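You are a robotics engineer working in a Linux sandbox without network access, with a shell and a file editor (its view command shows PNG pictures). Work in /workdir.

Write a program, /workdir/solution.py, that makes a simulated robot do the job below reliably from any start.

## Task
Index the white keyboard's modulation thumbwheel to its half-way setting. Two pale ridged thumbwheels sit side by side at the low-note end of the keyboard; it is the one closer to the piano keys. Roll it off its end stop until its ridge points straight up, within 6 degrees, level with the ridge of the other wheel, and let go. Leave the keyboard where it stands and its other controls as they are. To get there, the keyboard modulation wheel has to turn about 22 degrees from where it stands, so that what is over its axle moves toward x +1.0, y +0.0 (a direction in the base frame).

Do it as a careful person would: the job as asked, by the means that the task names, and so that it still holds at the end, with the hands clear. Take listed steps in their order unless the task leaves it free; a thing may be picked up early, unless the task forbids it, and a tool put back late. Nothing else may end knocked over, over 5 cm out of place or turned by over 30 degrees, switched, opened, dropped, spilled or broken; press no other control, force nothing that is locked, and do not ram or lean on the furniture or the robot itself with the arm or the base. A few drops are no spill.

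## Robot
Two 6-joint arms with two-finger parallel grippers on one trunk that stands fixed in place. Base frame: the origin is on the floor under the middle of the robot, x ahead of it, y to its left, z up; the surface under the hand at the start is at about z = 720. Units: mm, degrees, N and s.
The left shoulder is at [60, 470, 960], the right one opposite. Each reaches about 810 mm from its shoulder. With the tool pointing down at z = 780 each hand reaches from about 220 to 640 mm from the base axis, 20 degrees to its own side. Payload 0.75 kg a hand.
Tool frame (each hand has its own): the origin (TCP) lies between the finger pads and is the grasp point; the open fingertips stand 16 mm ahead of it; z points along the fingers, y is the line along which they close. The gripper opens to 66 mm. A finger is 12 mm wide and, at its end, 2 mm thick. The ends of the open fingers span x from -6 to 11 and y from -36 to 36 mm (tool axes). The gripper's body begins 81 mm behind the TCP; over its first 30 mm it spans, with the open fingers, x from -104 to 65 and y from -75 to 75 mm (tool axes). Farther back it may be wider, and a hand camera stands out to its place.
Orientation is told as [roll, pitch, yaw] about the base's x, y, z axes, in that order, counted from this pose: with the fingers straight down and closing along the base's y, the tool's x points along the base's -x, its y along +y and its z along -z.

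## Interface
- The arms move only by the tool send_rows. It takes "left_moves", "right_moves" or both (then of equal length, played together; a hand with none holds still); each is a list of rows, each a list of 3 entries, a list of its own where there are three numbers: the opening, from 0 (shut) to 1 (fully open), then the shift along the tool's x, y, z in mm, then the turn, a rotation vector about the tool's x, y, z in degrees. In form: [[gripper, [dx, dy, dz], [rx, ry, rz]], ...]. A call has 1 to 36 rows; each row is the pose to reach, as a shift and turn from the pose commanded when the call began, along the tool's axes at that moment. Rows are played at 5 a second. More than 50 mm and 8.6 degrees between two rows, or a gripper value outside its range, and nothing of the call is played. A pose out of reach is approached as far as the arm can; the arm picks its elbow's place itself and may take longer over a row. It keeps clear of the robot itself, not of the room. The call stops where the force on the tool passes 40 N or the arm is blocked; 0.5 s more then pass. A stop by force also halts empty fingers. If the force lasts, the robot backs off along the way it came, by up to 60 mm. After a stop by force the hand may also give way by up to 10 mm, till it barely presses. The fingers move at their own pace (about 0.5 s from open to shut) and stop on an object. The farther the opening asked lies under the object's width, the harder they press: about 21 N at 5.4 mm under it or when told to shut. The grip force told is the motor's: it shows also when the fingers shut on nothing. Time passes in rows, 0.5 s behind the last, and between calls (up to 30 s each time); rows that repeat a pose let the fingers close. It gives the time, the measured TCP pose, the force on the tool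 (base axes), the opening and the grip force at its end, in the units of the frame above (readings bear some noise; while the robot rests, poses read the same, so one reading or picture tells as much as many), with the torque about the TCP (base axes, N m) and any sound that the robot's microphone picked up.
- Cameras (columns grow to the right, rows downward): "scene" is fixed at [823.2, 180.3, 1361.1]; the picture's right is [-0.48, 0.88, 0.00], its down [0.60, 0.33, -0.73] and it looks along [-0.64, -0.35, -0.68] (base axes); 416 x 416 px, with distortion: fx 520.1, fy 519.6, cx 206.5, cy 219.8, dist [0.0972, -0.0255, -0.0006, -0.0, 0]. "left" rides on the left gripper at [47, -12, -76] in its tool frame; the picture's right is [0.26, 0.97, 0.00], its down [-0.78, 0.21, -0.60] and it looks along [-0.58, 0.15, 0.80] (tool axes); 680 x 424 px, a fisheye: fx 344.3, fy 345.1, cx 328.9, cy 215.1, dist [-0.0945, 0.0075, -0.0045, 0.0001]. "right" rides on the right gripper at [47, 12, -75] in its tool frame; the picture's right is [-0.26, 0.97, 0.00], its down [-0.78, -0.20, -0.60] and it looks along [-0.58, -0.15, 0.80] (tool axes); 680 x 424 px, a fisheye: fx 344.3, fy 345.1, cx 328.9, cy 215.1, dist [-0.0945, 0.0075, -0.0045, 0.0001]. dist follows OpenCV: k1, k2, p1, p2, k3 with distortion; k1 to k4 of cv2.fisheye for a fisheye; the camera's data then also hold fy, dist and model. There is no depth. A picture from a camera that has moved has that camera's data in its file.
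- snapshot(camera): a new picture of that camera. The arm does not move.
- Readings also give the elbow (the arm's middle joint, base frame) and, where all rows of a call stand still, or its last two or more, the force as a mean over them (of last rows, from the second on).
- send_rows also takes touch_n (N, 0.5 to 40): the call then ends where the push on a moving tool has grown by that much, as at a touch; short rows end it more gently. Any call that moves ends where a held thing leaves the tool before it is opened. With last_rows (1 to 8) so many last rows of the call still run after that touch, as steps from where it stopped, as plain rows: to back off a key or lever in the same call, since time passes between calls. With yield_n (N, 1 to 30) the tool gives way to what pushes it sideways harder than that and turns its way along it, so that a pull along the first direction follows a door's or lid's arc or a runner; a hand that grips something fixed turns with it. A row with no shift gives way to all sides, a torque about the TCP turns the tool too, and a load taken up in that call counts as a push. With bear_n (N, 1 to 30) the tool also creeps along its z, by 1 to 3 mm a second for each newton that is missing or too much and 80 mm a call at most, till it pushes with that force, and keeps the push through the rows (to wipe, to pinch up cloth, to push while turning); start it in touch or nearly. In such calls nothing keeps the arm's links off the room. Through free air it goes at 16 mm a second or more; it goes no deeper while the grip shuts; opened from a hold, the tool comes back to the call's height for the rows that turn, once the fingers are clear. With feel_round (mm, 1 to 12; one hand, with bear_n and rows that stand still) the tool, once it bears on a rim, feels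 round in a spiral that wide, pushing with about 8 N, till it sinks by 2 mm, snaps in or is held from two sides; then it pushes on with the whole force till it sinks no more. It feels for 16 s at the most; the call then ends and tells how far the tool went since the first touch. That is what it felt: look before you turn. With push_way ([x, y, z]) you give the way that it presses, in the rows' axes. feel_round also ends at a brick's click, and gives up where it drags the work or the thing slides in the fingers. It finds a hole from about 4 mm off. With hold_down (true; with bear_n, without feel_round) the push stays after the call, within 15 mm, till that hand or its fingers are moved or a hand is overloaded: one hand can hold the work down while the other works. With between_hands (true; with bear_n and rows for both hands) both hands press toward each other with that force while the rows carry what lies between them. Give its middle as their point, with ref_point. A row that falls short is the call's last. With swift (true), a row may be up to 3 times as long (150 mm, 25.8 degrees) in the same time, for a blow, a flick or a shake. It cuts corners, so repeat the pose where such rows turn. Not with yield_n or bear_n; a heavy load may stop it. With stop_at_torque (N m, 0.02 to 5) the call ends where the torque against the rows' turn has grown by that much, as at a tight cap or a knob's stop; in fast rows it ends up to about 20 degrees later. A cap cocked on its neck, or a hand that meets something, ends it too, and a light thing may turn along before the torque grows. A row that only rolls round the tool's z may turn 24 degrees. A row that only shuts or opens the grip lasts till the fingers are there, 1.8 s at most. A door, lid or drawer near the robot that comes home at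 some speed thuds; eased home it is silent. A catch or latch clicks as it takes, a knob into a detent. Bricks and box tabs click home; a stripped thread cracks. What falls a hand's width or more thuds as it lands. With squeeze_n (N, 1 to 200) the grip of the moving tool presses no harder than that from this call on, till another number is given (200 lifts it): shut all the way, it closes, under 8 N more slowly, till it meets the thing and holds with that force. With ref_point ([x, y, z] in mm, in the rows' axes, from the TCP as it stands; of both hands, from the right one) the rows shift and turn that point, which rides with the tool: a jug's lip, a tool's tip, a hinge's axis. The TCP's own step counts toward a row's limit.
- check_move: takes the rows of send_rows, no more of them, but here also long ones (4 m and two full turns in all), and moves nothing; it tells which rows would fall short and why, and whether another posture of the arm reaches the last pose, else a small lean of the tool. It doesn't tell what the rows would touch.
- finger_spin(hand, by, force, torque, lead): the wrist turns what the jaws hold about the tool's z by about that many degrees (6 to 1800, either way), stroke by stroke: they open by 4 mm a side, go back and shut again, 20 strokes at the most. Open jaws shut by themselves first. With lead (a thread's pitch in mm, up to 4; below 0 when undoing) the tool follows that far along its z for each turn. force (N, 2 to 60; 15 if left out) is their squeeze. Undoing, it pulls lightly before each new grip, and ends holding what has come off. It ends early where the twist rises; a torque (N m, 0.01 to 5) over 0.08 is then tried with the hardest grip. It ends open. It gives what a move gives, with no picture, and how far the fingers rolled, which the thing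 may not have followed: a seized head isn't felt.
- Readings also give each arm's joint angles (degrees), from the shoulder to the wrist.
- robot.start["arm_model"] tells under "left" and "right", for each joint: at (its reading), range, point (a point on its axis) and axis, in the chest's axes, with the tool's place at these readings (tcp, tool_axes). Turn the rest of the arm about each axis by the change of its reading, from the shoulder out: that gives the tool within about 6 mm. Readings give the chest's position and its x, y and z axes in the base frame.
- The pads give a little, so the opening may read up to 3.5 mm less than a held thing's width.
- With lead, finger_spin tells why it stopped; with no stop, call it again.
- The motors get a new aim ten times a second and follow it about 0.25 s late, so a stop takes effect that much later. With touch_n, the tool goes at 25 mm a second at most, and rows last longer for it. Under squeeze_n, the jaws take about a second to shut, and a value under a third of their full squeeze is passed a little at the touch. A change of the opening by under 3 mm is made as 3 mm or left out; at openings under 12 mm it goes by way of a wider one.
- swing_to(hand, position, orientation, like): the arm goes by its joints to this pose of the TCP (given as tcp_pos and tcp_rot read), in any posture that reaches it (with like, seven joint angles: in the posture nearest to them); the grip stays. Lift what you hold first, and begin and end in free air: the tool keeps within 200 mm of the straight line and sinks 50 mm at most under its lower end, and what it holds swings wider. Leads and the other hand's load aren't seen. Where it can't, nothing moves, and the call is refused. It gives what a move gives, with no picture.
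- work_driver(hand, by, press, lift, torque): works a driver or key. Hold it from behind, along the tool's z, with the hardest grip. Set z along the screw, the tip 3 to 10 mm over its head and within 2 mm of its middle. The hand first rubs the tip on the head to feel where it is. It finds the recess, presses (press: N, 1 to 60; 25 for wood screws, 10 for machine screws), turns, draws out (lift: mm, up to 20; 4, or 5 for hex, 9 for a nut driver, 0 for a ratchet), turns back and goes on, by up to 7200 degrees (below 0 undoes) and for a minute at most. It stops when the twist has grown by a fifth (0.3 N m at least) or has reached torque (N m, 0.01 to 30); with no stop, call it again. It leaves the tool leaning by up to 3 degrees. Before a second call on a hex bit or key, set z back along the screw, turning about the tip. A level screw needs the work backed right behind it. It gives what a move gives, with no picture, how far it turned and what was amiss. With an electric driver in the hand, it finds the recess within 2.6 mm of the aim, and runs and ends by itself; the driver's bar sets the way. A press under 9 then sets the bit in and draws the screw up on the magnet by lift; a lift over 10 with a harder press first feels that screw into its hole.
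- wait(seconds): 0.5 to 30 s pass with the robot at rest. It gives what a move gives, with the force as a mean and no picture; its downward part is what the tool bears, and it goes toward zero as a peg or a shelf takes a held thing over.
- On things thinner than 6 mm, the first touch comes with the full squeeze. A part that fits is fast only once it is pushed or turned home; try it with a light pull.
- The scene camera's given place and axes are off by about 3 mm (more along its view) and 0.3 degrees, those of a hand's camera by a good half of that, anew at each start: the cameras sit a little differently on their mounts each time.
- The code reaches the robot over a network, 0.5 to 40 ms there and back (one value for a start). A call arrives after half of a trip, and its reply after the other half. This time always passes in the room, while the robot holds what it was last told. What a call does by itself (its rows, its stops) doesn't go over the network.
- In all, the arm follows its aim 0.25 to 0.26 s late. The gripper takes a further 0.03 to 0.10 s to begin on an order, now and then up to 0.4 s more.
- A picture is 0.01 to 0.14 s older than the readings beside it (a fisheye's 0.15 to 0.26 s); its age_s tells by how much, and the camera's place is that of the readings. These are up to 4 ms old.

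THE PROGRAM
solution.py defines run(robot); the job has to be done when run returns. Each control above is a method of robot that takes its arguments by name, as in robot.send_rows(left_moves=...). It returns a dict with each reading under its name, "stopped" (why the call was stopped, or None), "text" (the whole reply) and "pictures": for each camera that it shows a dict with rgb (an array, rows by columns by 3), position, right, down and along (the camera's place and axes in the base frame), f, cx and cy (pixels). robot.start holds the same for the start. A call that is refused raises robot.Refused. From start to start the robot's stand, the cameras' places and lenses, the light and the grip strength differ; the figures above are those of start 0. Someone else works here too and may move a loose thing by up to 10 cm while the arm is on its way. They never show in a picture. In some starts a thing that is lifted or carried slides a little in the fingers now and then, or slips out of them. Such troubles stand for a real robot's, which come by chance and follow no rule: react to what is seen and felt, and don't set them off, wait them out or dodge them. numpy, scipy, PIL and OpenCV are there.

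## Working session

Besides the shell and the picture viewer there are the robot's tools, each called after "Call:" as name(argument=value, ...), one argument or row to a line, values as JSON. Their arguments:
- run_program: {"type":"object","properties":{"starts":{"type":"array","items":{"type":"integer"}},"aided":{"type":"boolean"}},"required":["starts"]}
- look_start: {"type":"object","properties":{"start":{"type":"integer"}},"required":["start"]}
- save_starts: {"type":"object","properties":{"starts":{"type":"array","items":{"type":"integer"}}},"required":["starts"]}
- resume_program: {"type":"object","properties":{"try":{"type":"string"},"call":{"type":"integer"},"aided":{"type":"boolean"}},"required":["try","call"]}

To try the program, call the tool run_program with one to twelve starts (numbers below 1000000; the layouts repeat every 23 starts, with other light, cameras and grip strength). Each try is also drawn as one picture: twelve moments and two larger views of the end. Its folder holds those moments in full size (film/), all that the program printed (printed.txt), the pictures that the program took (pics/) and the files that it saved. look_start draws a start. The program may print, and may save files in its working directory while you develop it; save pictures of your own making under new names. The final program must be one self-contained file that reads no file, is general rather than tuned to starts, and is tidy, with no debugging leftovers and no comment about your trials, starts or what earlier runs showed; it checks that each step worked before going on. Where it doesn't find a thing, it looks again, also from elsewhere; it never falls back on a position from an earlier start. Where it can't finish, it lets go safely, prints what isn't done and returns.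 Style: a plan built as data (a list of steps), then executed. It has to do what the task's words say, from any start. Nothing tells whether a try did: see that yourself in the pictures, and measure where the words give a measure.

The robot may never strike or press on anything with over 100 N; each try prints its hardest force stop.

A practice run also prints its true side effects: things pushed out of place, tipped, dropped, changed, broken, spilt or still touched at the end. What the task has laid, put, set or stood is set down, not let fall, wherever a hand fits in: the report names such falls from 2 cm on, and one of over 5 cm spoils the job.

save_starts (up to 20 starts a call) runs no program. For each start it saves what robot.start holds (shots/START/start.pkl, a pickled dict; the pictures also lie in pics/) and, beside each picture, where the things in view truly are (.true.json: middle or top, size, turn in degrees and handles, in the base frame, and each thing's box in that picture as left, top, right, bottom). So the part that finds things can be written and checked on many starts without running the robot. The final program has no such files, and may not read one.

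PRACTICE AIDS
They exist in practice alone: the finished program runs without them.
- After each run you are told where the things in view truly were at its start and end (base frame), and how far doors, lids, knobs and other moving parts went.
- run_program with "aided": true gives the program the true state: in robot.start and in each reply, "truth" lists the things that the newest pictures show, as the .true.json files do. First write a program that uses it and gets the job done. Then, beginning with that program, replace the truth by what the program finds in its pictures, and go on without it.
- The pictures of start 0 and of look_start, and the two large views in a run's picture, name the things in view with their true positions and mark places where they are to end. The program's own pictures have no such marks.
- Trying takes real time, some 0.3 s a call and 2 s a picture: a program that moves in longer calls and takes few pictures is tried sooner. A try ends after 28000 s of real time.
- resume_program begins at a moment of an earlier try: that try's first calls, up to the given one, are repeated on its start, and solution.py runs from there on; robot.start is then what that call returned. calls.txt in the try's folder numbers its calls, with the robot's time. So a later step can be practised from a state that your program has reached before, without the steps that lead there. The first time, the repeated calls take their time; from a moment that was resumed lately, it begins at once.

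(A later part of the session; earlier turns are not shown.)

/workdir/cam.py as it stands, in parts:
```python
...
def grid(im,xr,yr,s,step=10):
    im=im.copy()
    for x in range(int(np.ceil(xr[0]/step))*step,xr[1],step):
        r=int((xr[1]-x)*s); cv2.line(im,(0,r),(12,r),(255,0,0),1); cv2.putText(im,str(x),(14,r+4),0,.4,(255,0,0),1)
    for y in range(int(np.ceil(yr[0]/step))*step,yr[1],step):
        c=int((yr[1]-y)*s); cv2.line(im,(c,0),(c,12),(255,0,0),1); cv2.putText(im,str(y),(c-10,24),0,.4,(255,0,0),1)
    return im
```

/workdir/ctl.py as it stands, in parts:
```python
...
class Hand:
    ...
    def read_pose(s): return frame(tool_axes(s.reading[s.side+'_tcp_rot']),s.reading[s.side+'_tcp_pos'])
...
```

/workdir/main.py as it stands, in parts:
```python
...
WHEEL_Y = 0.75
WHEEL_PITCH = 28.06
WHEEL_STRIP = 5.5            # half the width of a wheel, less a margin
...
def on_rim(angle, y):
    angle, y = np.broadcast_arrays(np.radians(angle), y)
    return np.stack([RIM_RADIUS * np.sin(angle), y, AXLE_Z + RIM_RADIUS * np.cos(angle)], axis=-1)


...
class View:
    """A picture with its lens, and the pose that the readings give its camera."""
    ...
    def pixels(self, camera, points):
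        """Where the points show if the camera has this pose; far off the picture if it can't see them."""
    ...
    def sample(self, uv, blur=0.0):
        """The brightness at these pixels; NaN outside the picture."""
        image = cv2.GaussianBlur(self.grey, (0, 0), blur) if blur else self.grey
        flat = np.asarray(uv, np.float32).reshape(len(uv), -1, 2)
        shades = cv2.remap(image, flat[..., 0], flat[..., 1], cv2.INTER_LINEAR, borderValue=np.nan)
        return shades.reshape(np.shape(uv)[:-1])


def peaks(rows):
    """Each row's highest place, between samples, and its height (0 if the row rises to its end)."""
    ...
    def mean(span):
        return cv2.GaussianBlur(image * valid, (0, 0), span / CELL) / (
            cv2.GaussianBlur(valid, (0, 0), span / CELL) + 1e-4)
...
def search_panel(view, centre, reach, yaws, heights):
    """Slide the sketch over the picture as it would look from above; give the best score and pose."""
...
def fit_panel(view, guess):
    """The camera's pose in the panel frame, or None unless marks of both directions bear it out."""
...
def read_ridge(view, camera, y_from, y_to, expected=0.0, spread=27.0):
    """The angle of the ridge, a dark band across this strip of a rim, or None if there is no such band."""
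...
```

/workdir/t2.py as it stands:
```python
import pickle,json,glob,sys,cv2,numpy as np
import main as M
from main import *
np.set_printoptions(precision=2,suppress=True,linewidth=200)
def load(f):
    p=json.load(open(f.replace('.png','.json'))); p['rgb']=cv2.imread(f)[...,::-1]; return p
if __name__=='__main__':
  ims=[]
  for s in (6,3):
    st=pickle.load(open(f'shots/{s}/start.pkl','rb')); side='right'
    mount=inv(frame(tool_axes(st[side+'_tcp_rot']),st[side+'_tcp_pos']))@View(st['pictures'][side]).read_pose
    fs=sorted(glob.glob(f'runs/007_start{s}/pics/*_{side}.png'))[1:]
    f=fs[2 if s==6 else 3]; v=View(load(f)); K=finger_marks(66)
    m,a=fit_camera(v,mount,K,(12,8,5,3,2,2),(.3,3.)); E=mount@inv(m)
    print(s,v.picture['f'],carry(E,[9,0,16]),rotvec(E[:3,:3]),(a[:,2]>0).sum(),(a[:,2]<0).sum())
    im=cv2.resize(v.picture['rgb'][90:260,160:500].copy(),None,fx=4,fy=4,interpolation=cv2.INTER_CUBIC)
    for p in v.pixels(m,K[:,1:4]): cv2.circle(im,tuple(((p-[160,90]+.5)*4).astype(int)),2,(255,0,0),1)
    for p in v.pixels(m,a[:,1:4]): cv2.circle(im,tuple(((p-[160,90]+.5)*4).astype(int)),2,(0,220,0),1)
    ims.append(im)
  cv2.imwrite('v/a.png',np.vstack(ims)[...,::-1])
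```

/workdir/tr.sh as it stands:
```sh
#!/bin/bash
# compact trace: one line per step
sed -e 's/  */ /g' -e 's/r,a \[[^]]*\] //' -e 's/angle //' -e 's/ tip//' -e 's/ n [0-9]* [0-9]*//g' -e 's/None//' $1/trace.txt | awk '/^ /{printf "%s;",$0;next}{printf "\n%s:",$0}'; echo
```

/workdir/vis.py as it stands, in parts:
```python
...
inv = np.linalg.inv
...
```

View /workdir/v/a.png

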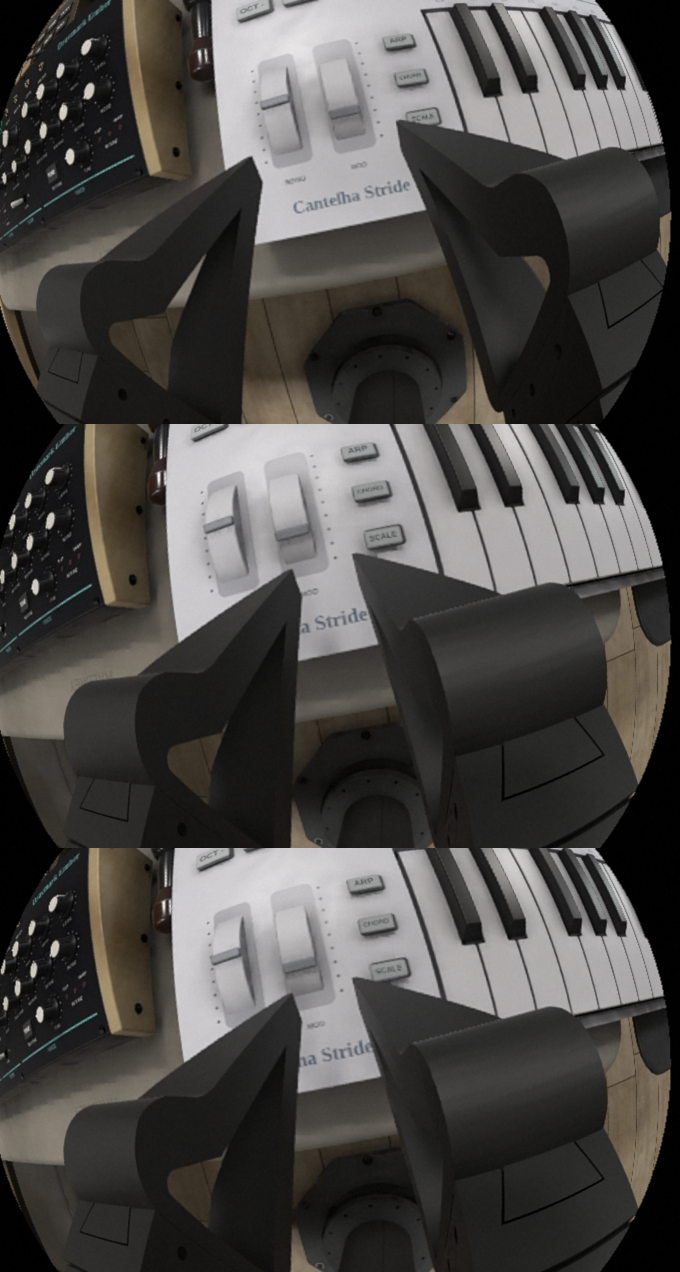

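```bash
cd /workdir && for s in 1 2 4; do echo "== $s"; cat runs/009_start$s/printed.txt; ./tr.sh runs/009_start$s | cut -c1-1500; done; cat runs/00[789]*/trace.txt | grep -o 'n [0-9]* [0-9]*' | awk '{print $2}' | sort -n | uniq -c | awk '{printf "%s:%s ",$2,$1}'
```

```text
== 1
Setback in 'check the ridge': the ridge stands at -7.3 degrees
Done: the ridge stands +1.6 degrees from that of the other wheel.

FAULT ('goal', -8):
find the keyboard: search radial 0.86 [504. 38. 758.];
reach over the wheels: search fisheye 0.74 [504. 28. 758.]; [-55.5 13.8 98.5] ;
read the wheels: [-51.9 5.3 72.4] ; [-54.9 12.4 62.1] ;
find the fingertips: [-44.2 20.1 41.2] -22.2; [-42. 16.8 41.2] -22.2; fingers 23 26 [ 7.52 -1.22 16.7 ];
hover over the rim: [-33.1 1. 39.2] -22.2; [-26. 0.4 25.9] -22.2; [-23.2 1.1 25.2] -22.2; [-15.6 2.6 20.3] -22.2; [-11.4 1.5 14.3] -22.2; [-8.2 1.1 11.8] -22.2;
roll the wheel: [-7.6 1. 9.9] -22.2; [-6.9 0.7 9.8] -21.9; [-5.3 0.4 10.1] -20.6; [-4.3 0.2 10.3] -17.6; [-3.9 0.1 10.3] -15.8; [-2.9 0.1 10.5] -14.9; [-0.7 0.1 10.6] -13.0; [ 0.3 0.1 10.7] -9.1;
let go:
check the ridge: [-52.4 6.9 71.7] -7.3; [-56.8 12.6 66.3] -7.3;
read the wheels: [-57. 13.1 66.3] -7.3;
find the fingertips: [-41.6 15.4 60.6] -7.2; [-41.3 16.2 42.5] -7.2; fingers 27 26 [ 7.47 -1.2 16.75];
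hover over the rim: [-27.6 -1.4 39.7] -7.2; [-25.2 -0.1 39.5] -7.2; [-16.9 4.6 25.4] -7.2; [-13.9 0. 26.1] -7.2; [-9. 2.7 19.8] -7.2; [-2.7 1. 15.4] -7.2; [ 0. 1.3 12.7] -7.2;
roll the wheel: [ 0.3 1. 11.1] -7.2; [ 1.8 0.5 10.7] -7.1; [ 2.3 0.2 10.6] -6.7; [ 3.3 0.1 10.5] -6.9; [ 4. 0.1 10.4] -5.4; [ 4.4 -0.6 10.4] -4.0; [ 4.8 -0.8 10.3] -3.5; [ 5.6 -0.5 10.2] -3.7; [ 6.1 -0.6 10.2] -3.5; [ 6.8 0.2 10. ] -3.5; [7.6 0.5 9.8] -3.9; [8. 1. 9.7] -3.9; [8.2 1. 9.6] -3.7; [9.2 2. 9.4] -3.7; [9.3 1.9 9.3] -3.4; [9.8 2. 9.2] -3.4; [10. 1.9 9.1] -3.3; [10.3 1.7 9. ] -3.1; [10.5 1.6 8.9] -2.6; [12.1 1.9 8.3] -2.1;
let go:
check the ridge: [-53.7 6.4 71.4] 1.4;
withdraw:
== 2
Setback in 'hover over the rim': the hand's camera has lost the wheel panel
Done: the ridge stands +0.9 degrees from that of the other wheel.

FAULT ('blind',):
find the keyboard: search radial 0.73 [502. -20. 758.]; search radial 0.73 [502. -20. 758.]; search fisheye 0.68 [512. -6. 758.];
reach over the wheels: search fisheye 0.72 [512. -10. 746.]; [-50.9 11.9 101.7] ;
read the wheels: [-54. 14. 71.5] ;
find the fingertips: [-45.4 11.6 37.2] -22.1; [-42.3 14.7 40.2] -22.1; fingers 23 27 [ 5.83 -0.44 19.53];
hover over the rim: search fisheye 0.6 [510. -12. 746.];  r,a None -22.1;
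read the wheels: [-51.4 14.2 75. ] -22.1; [-54.4 14.5 73.6] -22.1;
find the fingertips: [-44.9 13.3 49.5] -22.1; [-41.1 16.5 42.9] -22.1; fingers 22 24 [ 5.86 -0.45 19.54];
hover over the rim: [-39.2 -1.6 20.9] -22.1; [-34.8 0.7 25.6] -22.1; [-21.7 2.4 37. ] -22.1; [-21.4 1.3 26.3] -22.1; [-15.8 0.8 20.3] -22.1; [-10.6 2.3 15.4] -22.1; [-8.2 0.7 10.2] -22.1;
roll the wheel: [-7.6 1.4 9.4] -22.1; [-6.9 1.6 9.5] -21.6; [-6. 1.7 9.7] -21.0; [-4. 1.7 10.1] -19.2; [-2.4 1.7 10.2] -15.3; [-1.8 1.8 10.3] -12.4; [-1.1 1.8 10.3] -11.2; [ 0.1 1.8 10.3] -9.9; [ 1.8 1.7 10.3] -7.8; [ 2.1 1.7 10.3] -4.6; [ 2.3 1.7 10.3] -4.1; [ 4.4 1.7 10.2] -3.7;
let go:
check the ridge: [-50.5 17.8 68.6] -0.1;
withdraw:
== 4
Setback in 'hover over the rim': the hand's camera has lost the wheel panel
Done: the ridge stands +3.5 degrees from that of the other wheel.

FAULT ('moved', (-60, -80)):
find the keyboard: search radial 0.77 [506. 44. 758.];
reach over the wheels: search fisheye 0.75 [508. 37. 758.]; [-117.8 -73. 98. ] ;
read the wheels: [-57.8 14.1 66.6] ;
find the fingertips: [-41. 16.7 42.3] -25.8; fingers 25 23 [11.57 0.54 14.58];
hover over the rim: [-43. -2.2 11.7] -25.8; search fisheye 0.56 [506. 37. 746.];  r,a None -25.8;
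read the wheels: [-53.6 8.5 69.4] -25.8;
find the fingertips: [-42.7 19.7 68.2] -22.3; [-42.5 16.7 41.9] -22.3; fingers 20 23 [11.56 0.54 14.58];
hover over the rim: [-40.7 -3.6 9.7] -22.3; [-32.9 5.1 31.9] -22.3; [-31.7 2.4 29.2] -22.3; [-23.5 1.2 34.1] -22.3; [-23.1 1.1 25.6] -22.3; [-16.1 2.2 19.6] -22.3; [-11.4 2.1 14.4] -22.3; [-8.3 0.6 11.3] -22.3;
roll the wheel: [-7.4 1.7 10.2] -22.3; [-6.8 1.9 9.4] -22.2; [-5.5 2.2 9.6] -22.5; [-4.6 2.3 9.8] -20.7; [-2.7 2.6 10. ] -21.6; [-2. 2.6 10. ] -15.4; [-0.7 2.6 10.1] -13.9; [-0.2 2.6 10.1] -11.4; [ 1.4 2.6 10.1] -10.5; [ 2.8 2.5 10. ] -7.1; [ 3.2 2.6 10. ] -4.2; [4.6 3.6 9.8] -3.7; [5.2 3.8 9.7] -3.6; [5.9 3.1 9.6] -3.8; [9. 0.9 8.8] -3.6;
let go:
check the ridge: [-55.6 13.3 65. ] 3.3;
withdraw:
0:27 1:2 2:1 3:4 4:1 5:3 6:5 7:6 8:3 9:4 10:2 11:1 12:2 14:1 19:2 24:50 25:33 26:11 27:9 28:4 29:4 33:1 35:1 36:2 37:4 38:4 39:6 40:1 41:5 42:2 44:2 45:4 46:10 47:8 48:15 49:25 50:24 51:26 52:40 53:28 54:1 55:1 58:1 61:2 62:4 63:2 64:6 65:7 66:1 67:2 68:3 69:2 70:5 
```

```bash
cd /workdir && cat > t4.py <<'P'
import glob,sys,pickle
from t2 import *
def track(run,side):
    fs=sorted(glob.glob(f'{run}/pics/*_{side}.png'))[1:]
    out=[];rp=None
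    for f in fs:
        v=View(load(f)); cam=None
        if rp is not None: cam=fit_panel(v,inv(rp)@v.read_pose)
        if cam is None:
            _,r=search_panel(v,(508,0),130,np.arange(-15,16,3),758+np.array([-12,0,12])); cam=fit_panel(v,inv(r)@v.read_pose)
        if cam is not None: rp=v.read_pose@inv(cam)
        out.append((f,v,cam))
    return out
def unroll(v,cam,y0=-9,y1=11,k=10):
    a=np.arange(36,-36,-0.2); y=np.arange(y1,y0,-1/k)
    return np.nan_to_num(v.sample(v.pixels(cam,on_rim(a[:,None],y[None,:]))))
if __name__=='__main__':
    run,side,n0,n1=sys.argv[1],sys.argv[2],int(sys.argv[3]),int(sys.argv[4])
    T=track(run,side)[n0:n1]
    ims=[]
    for f,v,cam in T:
        if cam is None: continue
        im=cv2.cvtColor(np.clip(unroll(v,cam)*1.2,0,255).astype(np.uint8),cv2.COLOR_GRAY2BGR)
        for a in range(-30,31,10): cv2.line(im,(0,int((36-a)/.2)),(8,int((36-a)/.2)),(0,0,255),1)
        cv2.putText(im,f[-13:-10] if side=='right' else f[-12:-9],(20,15),0,.5,(255,0,0),1)
        ims.append(im)
    while len(ims)%6: ims.append(ims[0]*0)
    cv2.imwrite('v/a.png',np.vstack([np.hstack(ims[i:i+6]) for i in range(0,len(ims),6)]))
P
python3 t4.py runs/009_start1 left -19 -1
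```

```text
(no output)
```

View /workdir/v/a.png

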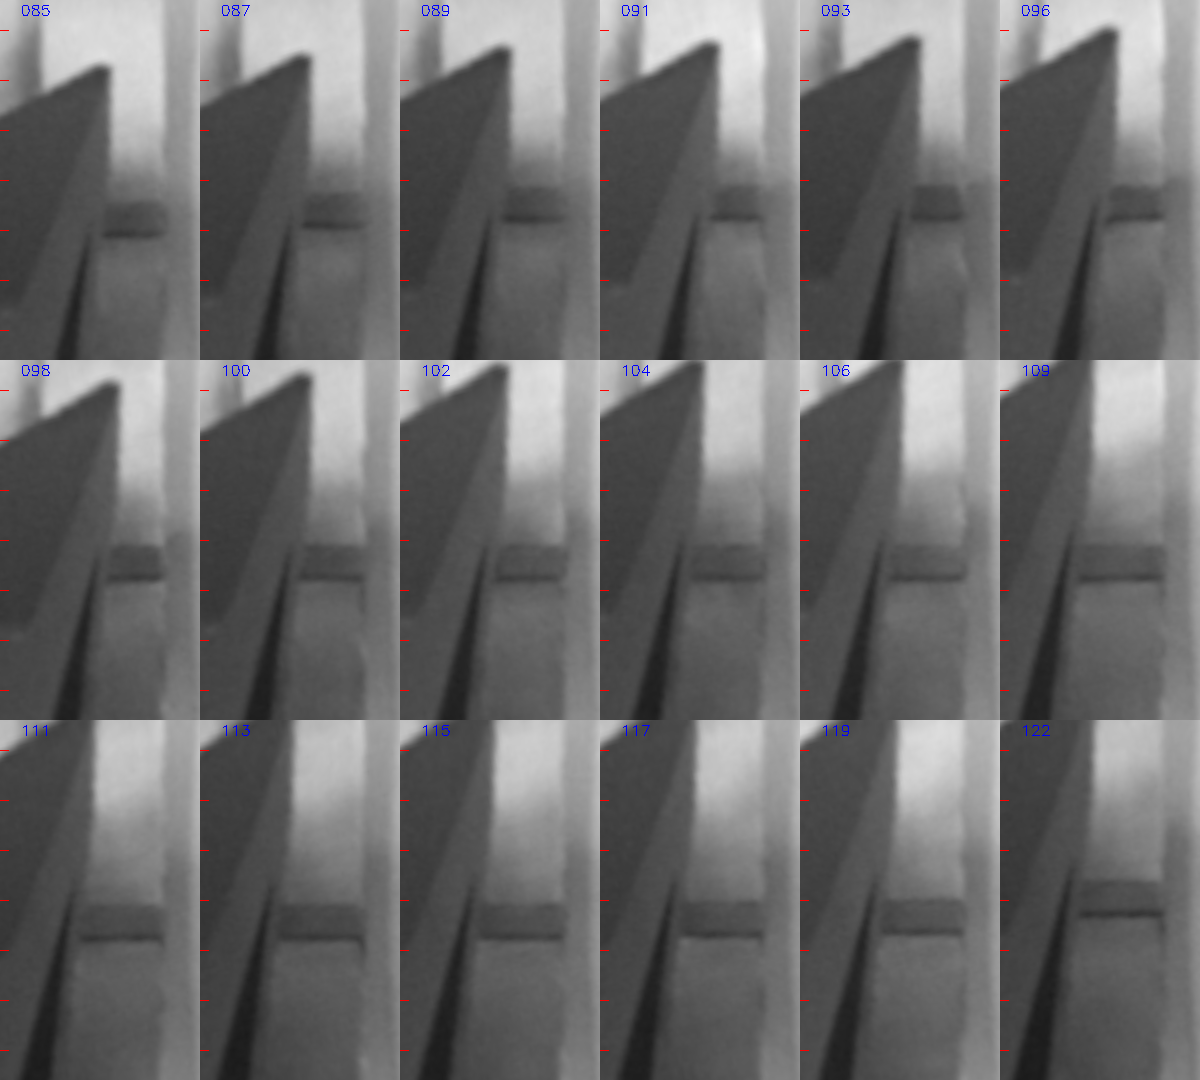

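```bash
cd /workdir && for r in runs/008*; do echo "== $r"; ./tr.sh $r | grep -E '^(hover|roll|check|find the fing)' | cut -c1-1100; done; cat > t5.py <<'P'
from t4 import *
T=track('runs/009_start4','right')[:4]
for f,v,cam in T:
    print(f, cam[:3,3].round(1), [read_ridge(v,cam,y-WHEEL_STRIP,y+WHEEL_STRIP) for y in (WHEEL_Y,WHEEL_Y+WHEEL_PITCH)])
f,v,cam=T[1]
im=v.picture['rgb'][:,:,::-1].copy()
u=cv2.cvtColor(np.clip(unroll(v,cam,-12,40)*1.1,0,255).astype(np.uint8),cv2.COLOR_GRAY2BGR)
cv2.imwrite('v/a.png',np.hstack([im,cv2.copyMakeBorder(u,0,424-u.shape[0],0,0,0)]))
P
python3 t5.py
```

```text
== runs/008_start10
find the fingertips: [-39.3 17.3 40.7] -22.2; fingers 29 26 [ 9.83 -1.03 16.81];
hover over the rim: [-26.8 4.2 23.5] -22.2; [-24.7 1.3 23. ] -22.2; [-18.1 1.8 21.1] -22.2; [-11.5 2.9 14.4] -22.2; [-8.6 0.8 11.2] -22.2;
roll the wheel: [-8.2 0.5 10.2] -22.2; [-8. 0.4 9.2] -22.1; [-7.5 0.2 9.1] -22.6; [-6.3 0.1 9.4] -21.9; [-5.6 0.2 9.6] -19.5; [-4.5 0.1 9.7] -17.9; [-2.5 0.1 10. ] -15.6; [-1.6 0.1 10.1] -12.0; [-0.9 0.1 10.1] -10.2; [ 0.9 0.1 10.2] -8.8; [ 3.2 0. 10.2] -5.6; [ 3.6 0.1 10.1] -1.7;
check the ridge: [-52.6 10.3 72.5] -1.3;
== runs/008_start6
find the fingertips: [-43.6 18.4 41. ] -22.1; fingers 22 29 [10.04 0.5 16.53];
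hover over the rim: [-22.5 7.4 33.3] -22.1; [-22.2 1.6 26.6] -22.1; [-19.9 -1.9 18.4] -22.1; [-16. 2.9 18.7] -22.1; [-11.9 0.8 14.6] -22.1; [-8.4 1.9 11.9] -22.1;
roll the wheel: [-6.7 1.6 10.6] -22.1; [-6.3 2. 9.9] -22.1; [-5.6 2.1 10. ] -21.8; [-4.9 2.1 10.1] -20.4; [-3.2 2.2 10.3] -19.0; [-2.4 2.1 10.4] -16.0; [-1. 2.1 10.5] -14.5; [ 0.5 2.2 10.5] -11.9; [ 1.7 2.1 10.4] -9.2; [ 3.2 2.8 10.3] -7.2; [ 3.8 3.6 10.2] -4.5; [ 4.3 4.2 10.2] -4.3; [ 4.8 4.2 10.1] -4.3; [5.9 3.4 9.9] -4.2; [7.2 2.3 9.7] -2.7;
check the ridge: [-51.3 14.9 69.1] -0.4;
== runs/008_start7
find the fingertips: [-46.5 14.6 38.1] -22.0; [-42. 16.4 38.8] -22.0; fingers 26 25 [ 9.5 -0.39 16.39];
hover over the rim: [-25.6 1.6 31.8] -22.0; [-25. 2.2 27.7] -22.0; [-17.4 2.6 19.9] -22.0; [-11.7 0.7 14.8] -22.0; [-8.1 2.1 11.1] -22.0;
roll the wheel: [-7. 1.5 9.8] -22.0; [-5.1 1. 10.2] -21.1; [-4.7 1. 10.2] -18.1; [-2.7 1. 10.5] -17.2; [-2.1 1. 10.5] -13.7; [-1.3 0.9 10.6] -12.7; [ 0.1 0.9 10.6] -11.1; [ 1.7 1. 10.6] -8.4; [ 2.1 0.9 10.6] -5.4; [ 2.6 0.4 10.6] -4.9; [ 3.4 -0.9 10.4] -4.0; [ 3.7 -1.4 10.4] -4.5; [ 4.6 -1.1 10.4] -4.5; [ 5.3 -0.4 10.2] -4.5; [ 6. 0.2 10.1] -4.5; [7.3 1.1 9.8] -2.8;
check the ridge: [-54.3 7.4 70. ] -0.0;
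== runs/008_start8
find the fingertips: [-42.8 16.5 41.6] -22.1; fingers 25 29 [ 6.53 -0.2 17.12];
hover over the rim: [-20.9 3.1 33.9] -22.1; [-21. 1.4 28.3] -22.1; [-20.4 -2.1 15. ] -22.1; [-16.4 2.5 15.3] -22.1; [-10.5 2. 14.9] -22.1; [-7.5 -0. 11.8] -22.1;
roll the wheel: [-7.1 0.4 9.7] -22.1; [-5.5 1.1 10. ] -21.4; [-4.6 1.2 10.1] -19.0; [-2.9 1.3 10.4] -17.3; [-2.5 1.3 10.4] -14.0; [-1.5 1.3 10.4] -13.2; [-0.3 1.3 10.5] -11.2; [ 0.9 1.4 10.5] -9.2; [ 2.3 1.4 10.4] -7.0; [ 2.9 1.5 10.4] -4.4; [ 3.5 2.6 10.3] -3.6; [ 3.7 3. 10.2] -4.0; [ 4.2 3.7 10.2] -4.1; [ 5.2 3.3 10. ] -4.1; [6.5 2.5 9.8] -4.3; [7.1 2.2 9.7] -2.0;
check the ridge: [-49.6 16.2 75.2] -0.8; [-55.7 12.4 69.7] -0.8;
runs/009_start4/pics/007_right.png [-137.   -89.9  200.9] [np.float64(-22.00367178558372), np.float64(-0.5058821332640946)]
runs/009_start4/pics/010_right.png [-75.   -7.4 169. ] [np.float64(-26.051230996847153), np.float64(-0.27949724718928337)]
runs/009_start4/pics/013_right.png [-57.7  -4.6 144.8] [np.float64(-22.73975531104952), np.float64(-0.19012293964624405)]
runs/009_start4/pics/016_right.png [-58.1 -19.9 112.5] [np.float64(-25.971160585060716), np.float64(-0.44684169441461563)]
```

View /workdir/v/a.png

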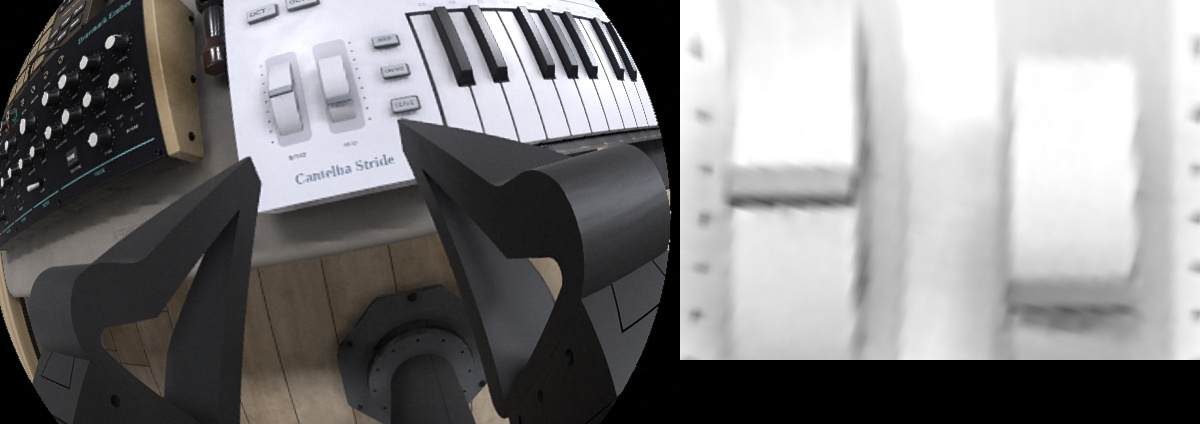

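```bash
cd /workdir && grep -n 'n 1[49] ' runs/00[789]*/trace.txt | cut -c1-220; cat > t6.py <<'P'
# collect ridge profiles of all logged hand pictures
import sys,os
from t4 import *
from multiprocessing import Pool
A=np.arange(-36,36,0.25)
def prof(v,cam,y0,y1):
    s=v.sample(v.pixels(cam,on_rim(A,np.linspace(y0,y1,10)[:,None]))); return np.log(np.nan_to_num(s,nan=1.)).mean(0)
def one(run):
    c=f'{run}/prof.pkl'
    if os.path.exists(c): return pickle.load(open(c,'rb'))
    side=max(('left','right'),key=lambda s:len(glob.glob(f'{run}/pics/*_{s}.png')))
    out=[]
    for f,v,cam in track(run,side):
        if cam is None: continue
        tipy=cam[1,3]+(21 if side=='right' else -3)
        out.append(dict(f=f,cam=cam,full=prof(v,cam,WHEEL_Y-5.5,WHEEL_Y+5.5),side=prof(v,cam,WHEEL_Y-5.5,WHEEL_Y-3),bend=prof(v,cam,WHEEL_Y+WHEEL_PITCH-5.5,WHEEL_Y+WHEEL_PITCH+5.5)))
    pickle.dump(out,open(c,'wb')); return out
if __name__=='__main__':
    cv2.setNumThreads(1)
    runs=sorted(glob.glob('runs/00[5-9]_*')+glob.glob('runs/01*_*'))
    with Pool(4) as p: R=p.map(one,runs)
    for r,o in zip(runs,R): print(r,len(o))
P
nproc; time OMP_NUM_THREADS=1 python3 t6.py
```

```text
runs/009_start0/trace.txt:72:  n 27 128  n 0 104  n 27 128  n 27 128  n 7 106  n 19 33  n 27 128  search fisheye 0.5 [514. -74. 746.]
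runs/009_start0/trace.txt:73:  n 27 128  n 0 104  n 27 128  n 27 128  n 27 128  n 19 33  n 27 128  tip None r,a None angle -22.2
runs/009_start0/trace.txt:106:  n 24 121  n 0 100  n 24 121  n 24 121  n 24 121  n 14 28  n 24 121  tip None r,a None angle -22.1
2
runs/005_start0 31
runs/006_start1 38
runs/006_start2 35
runs/006_start4 33
runs/007_start3 23
runs/007_start6 29
runs/007_start7 24
runs/008_start10 21
runs/008_start6 25
runs/008_start7 26
runs/008_start8 27
runs/009_start0 43
runs/009_start1 52
runs/009_start2 29
runs/009_start4 31
real	0m21.096s
user	0m34.824s
sys	0m0.796s
```

```bash
cd /workdir && cat runs/00[789]*/trace.txt | grep -o 'n [0-9]* [0-9]*' | awk '$2>=20{print $3}' | sort -n | head -8 | xargs; cat > t7.py <<'P'
from t6 import *
import matplotlib; matplotlib.use('Agg'); import matplotlib.pyplot as plt
runs=sorted(glob.glob('runs/00[5-9]_*')+glob.glob('runs/01*_*'))
fig,ax=plt.subplots(3,5,figsize=(17,10))
for r,a in zip(runs,ax.ravel()):
    o=one(r)
    hi=[d for d in o if d['cam'][2,3]>140]
    for d in hi[:3]+hi[-1:]:
        a.plot(A,d['full']-d['full'].max(),lw=.9)
    a.plot(A,hi[1]['bend']-hi[1]['bend'].max(),'k',lw=.7)
    a.set_title(r[5:],fontsize=9); a.set_ylim(-.9,.05); a.set_xlim(-36,14); a.grid()
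plt.tight_layout(); plt.savefig('v/a.png',dpi=80)
P
python3 t7.py
```

```text
67 68 68 68 68 68 68 69Traceback (most recent call last):
  File "/workdir/t7.py", line 2, in <module>
    import matplotlib; matplotlib.use('Agg'); import matplotlib.pyplot as plt
    ^^^^^^^^^^^^^^^^^
ModuleNotFoundError: No module named 'matplotlib'
```

View /workdir/v/a.png

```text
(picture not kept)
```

```bash
cd /workdir && cat > t7.py <<'P'
from t6 import *
runs=sorted(glob.glob('runs/00[5-9]_*')+glob.glob('runs/01*_*'))[-15:]
ims=[]
for r in runs:
    o=one(r); im=np.full((240,300,3),255,np.uint8)
    for a in range(-30,14,10): cv2.line(im,((a+36)*6,0),((a+36)*6,240),(210,210,210),1)
    hi=[d for d in o if d['cam'][2,3]>140]
    for p,c in zip([d['full'] for d in hi[:3]+hi[-1:]]+[hi[1]['bend']],[(255,0,0),(0,160,0),(0,0,255),(200,0,200),(0,0,0)]):
        cv2.polylines(im,[np.stack([(A+36)*6,10-(p-p.max())*220],1).astype(np.int32)],False,c,1,cv2.LINE_AA)
    cv2.putText(im,r[5:],(160,230),0,.45,(0,0,0),1); cv2.rectangle(im,(0,0),(299,239),(0,0,0)); ims.append(im)
while len(ims)%5: ims.append(ims[0]*0)
cv2.imwrite('v/a.png',np.vstack([np.hstack(ims[i:i+5]) for i in range(0,len(ims),5)]))
P
python3 t7.py
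```

```text
(no output)
```

View /workdir/v/a.png

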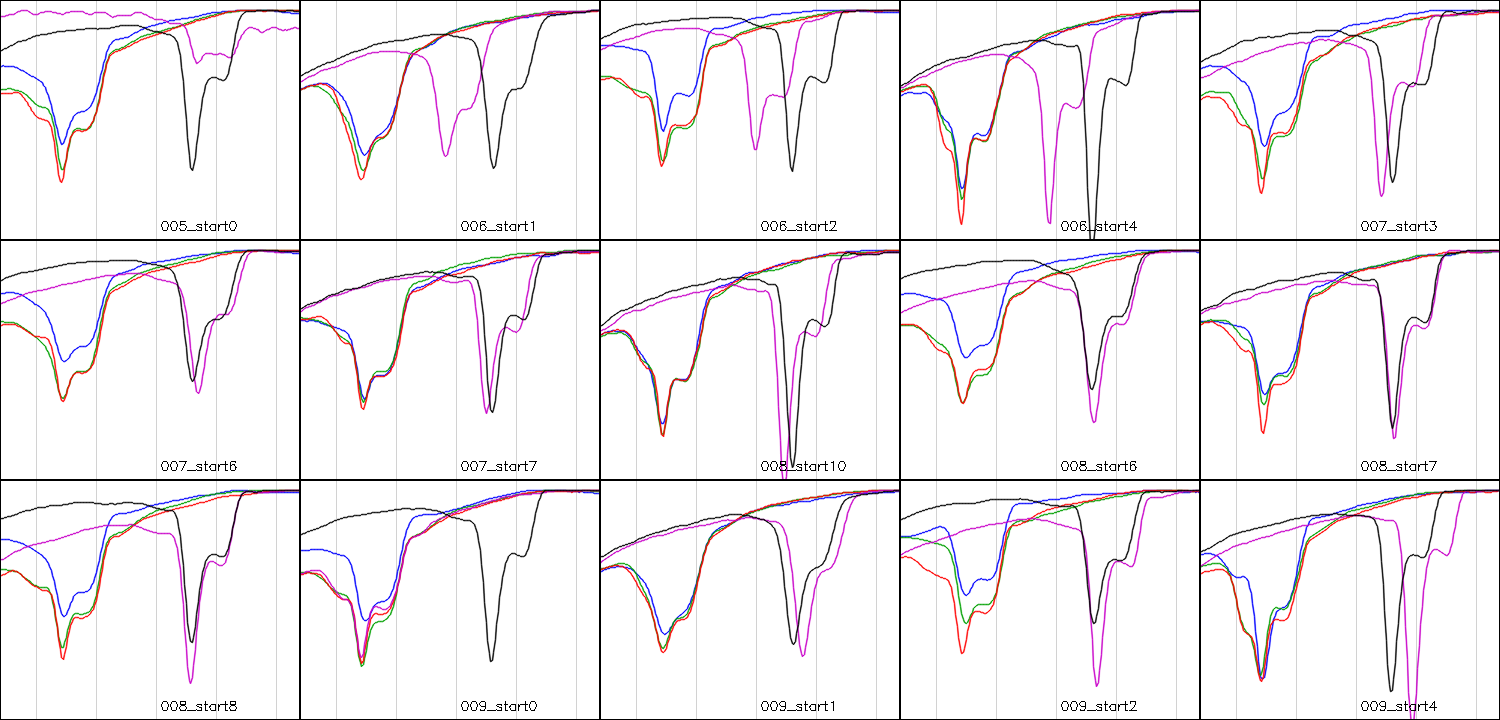

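```bash
cd /workdir && cat > t8.py <<'P'
from t6 import *
step=.25
def bt(p,lo,hi): return np.mean([np.roll(p,-k) for k in range(round(lo/step),round(hi/step)+1)],axis=0)
def old(p):
    f=bt(p,2.75,4.5)-bt(p,-.25,1.5); n=bt(p,-7,-5.25)-bt(p,-4.25,-2.5); return (f+n+2*np.minimum(f,n))/4
def new(p,w=1):
    top=bt(p,-.25,1.5); foot=bt(p,-4.25,-2.5)
    f=bt(p,2.75,4.5)-top; n=bt(p,-7,-5.25)-foot; return (f+n+2*np.minimum(f,n))/4+np.minimum(top-foot,0)*w
def new2(p):
    top=bt(p,-.25,1.5); foot=bt(p,-4.25,-2.5)
    f=bt(p,2.75,4.5)-top; n=bt(p,-7,-5.25)-foot; return (f+n+2*np.minimum(f,n)+(top-foot))/4
def ev(b):
    b=b.copy(); b[abs(A)>27]=0; (pl,),(s,)=peaks(b[None]); a=A[0]+pl*step
    loc=(b>=np.roll(b,1))&(b>=np.roll(b,-1))&(abs(A-a)>1.5)
    return a,s,(b[loc].max() if loc.any() else 0)
runs=sorted(glob.glob('runs/00[5-9]_*')+glob.glob('runs/01*_*'))
for name,F in (('old',old),('new',new),('new2',new2)):
    init=[];bend=[];roll=[];d=[]
    for r in runs:
        o=one(r)
        for x in o[:3]: init.append(ev(F(x['full'])))
        for x in o:
            if 140<x['cam'][2,3]<230: bend.append(ev(F(x['bend'])))
            if x['cam'][2,3]<120 and x['cam'][0,3]>-30 and r>'runs/007':
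                roll.append(ev(F(x['side']))); d.append(roll[-1][0]-ev(old(x['side']))[0])
    for n,v in (('init',init),('bend',bend),('roll',roll)):
        v=np.array(v); print(name,n,len(v),'angle',np.percentile(v[:,0],[0,5,50,95,100]),'s',np.percentile(v[:,1],[0,5,50]),'2nd/1st',np.percentile(v[:,2]/np.maximum(v[:,1],1e-3),[50,95,100]))
    print(np.percentile(d,[0,2,50,98,100]))
P
python3 t8.py
```

```text
old init 45 angle [-26.05 -22.62 -22.18 -21.79 -21.61] s [0.2  0.2  0.25] 2nd/1st [0.33 0.74 0.98]
old bend 120 angle [-1.97 -0.21 -0.06  0.15 11.  ] s [0.08 0.23 0.27] 2nd/1st [0.45 0.59 0.98]
old roll 178 angle [-22.9  -22.09  -8.92  -1.27   3.25] s [0.14 0.16 0.27] 2nd/1st [0.29 0.66 0.94]
[0. 0. 0. 0. 0.]
new init 45 angle [-22.82 -22.62 -22.18 -21.79 -21.61] s [0.2  0.2  0.25] 2nd/1st [0.   0.04 0.69]
new bend 120 angle [-1.97 -0.21 -0.06  0.15 11.  ] s [0.08 0.23 0.27] 2nd/1st [0.   0.33 0.98]
new roll 178 angle [-22.9  -22.09  -8.92  -1.27   3.25] s [0.14 0.16 0.27] 2nd/1st [0.03 0.13 0.95]
[0.   0.   0.   0.   0.28]
new2 init 45 angle [-22.78 -22.57 -22.12 -21.78 -21.58] s [0.21 0.23 0.28] 2nd/1st [0.22 0.4  0.65]
new2 bend 120 angle [-0.52 -0.38 -0.22  0.06 11.62] s [0.14 0.29 0.35] 2nd/1st [0.14 0.28 0.65]
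new2 roll 178 angle [-22.85 -22.09  -8.89  -1.31   3.15] s [0.16 0.19 0.31] 2nd/1st [0.27 0.47 0.68]
[-0.2  -0.1  -0.01  0.17  2.56]
```

```bash
cd /workdir && cat > t9.py <<'P'
exec(open('t8.py').read().split("for name,F in")[0])
def new3(p):
    top=bt(p,-.25,1.5); foot=bt(p,-4.25,-2.5)
    f=bt(p,2.75,4.5)-top; n=bt(p,-7,-5.25)-foot; t=top-foot
    return (f+n+t+2*np.minimum(f,n)+2*np.minimum(t,0))/4
for r in runs:
    for x in one(r):
        if 140<x['cam'][2,3]<230:
            e=ev(new3(x['bend']))
            if abs(e[0])>.6 or e[2]/e[1]>.4: print('bend',x['f'],x['cam'][:3,3],np.round(e,2))
        if x['cam'][2,3]<120 and x['cam'][0,3]>-30 and r>'runs/007':
            e=ev(new3(x['side'])); o=ev(old(x['side']))
            if abs(e[0]-o[0])>.5 or e[2]/e[1]>.4: print('roll',x['f'],x['cam'][:3,3],np.round(e,2),np.round(o,2))
    for x in one(r)[:3]:
        e=ev(new3(x['full']))
        if e[2]/e[1]>.4: print('init',x['f'],np.round(e,2))
P
python3 t9.py
```

```text
bend runs/006_start1/pics/085_left.png [-18.22  -1.61 151.23] [3.74 0.18 0.1 ]
bend runs/006_start1/pics/087_left.png [-68.09   2.33 176.72] [-0.08  0.35  0.19]
bend runs/006_start4/pics/074_left.png [-18.7    0.82 147.86] [11.62  0.16  0.08]
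bend runs/006_start4/pics/076_left.png [-66.27   0.92 173.  ] [-0.23  0.43  0.19]
roll runs/007_start6/pics/025_right.png [-26.27 -21.43 113.74] [-21.86   0.19   0.08] [-21.89   0.17   0.05]
roll runs/007_start6/pics/032_right.png [-24.23 -21.1  110.88] [-20.46   0.23   0.11] [-20.44   0.22   0.05]
roll runs/007_start6/pics/034_right.png [-22.47 -21.31 111.03] [-16.69   0.24   0.12] [-16.68   0.23   0.05]
roll runs/007_start6/pics/036_right.png [-22.2  -21.26 111.04] [-15.88   0.24   0.12] [-15.85   0.23   0.06]
roll runs/007_start6/pics/038_right.png [-21.43 -21.4  111.01] [-13.85   0.25   0.12] [-13.83   0.24   0.05]
roll runs/007_start6/pics/051_right.png [-16.63 -21.41 110.48] [-4.4   0.28  0.13] [-4.46  0.27  0.04]
roll runs/007_start6/pics/058_right.png [-14.99 -22.29 110.28] [-4.23  0.29  0.12] [-4.21  0.26  0.1 ]
roll runs/008_start8/pics/024_right.png [-27.31 -19.84 118.38] [-22.14   0.16   0.09] [-22.09   0.14   0.07]
roll runs/008_start8/pics/053_right.png [-14.75 -19.78 113.18] [-4.11  0.22  0.09] [-4.11  0.2   0.08]
roll runs/009_start1/pics/029_left.png [-28.74   4.41 117.59] [-21.84   0.3    0.13] [-21.99   0.27   0.02]
bend runs/009_start2/pics/042_right.png [-39.88 -19.43 142.82] [0.02 0.36 0.23]
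roll runs/009_start2/pics/059_right.png [-22.33 -20.3  115.81] [-15.51   0.22   0.09] [-15.49   0.19   0.07]
roll runs/009_start2/pics/077_right.png [-15.2  -21.03 115.53] [-0.16  0.31  0.14] [-0.14  0.26  0.14]
roll runs/009_start4/pics/052_right.png [-23.09 -18.51 109.4 ] [-20.62   0.22   0.13] [-20.76   0.16   0.15]
roll runs/009_start4/pics/055_right.png [-22.32 -18.45 109.52] [-19.15   0.24   0.16] [-21.71   0.17   0.15]
roll runs/009_start4/pics/078_right.png [-10.61 -20.79 107.99] [3.15 0.34 0.15] [3.25 0.27 0.17]
init runs/009_start4/pics/010_right.png [-22.78   0.26   0.14]
```

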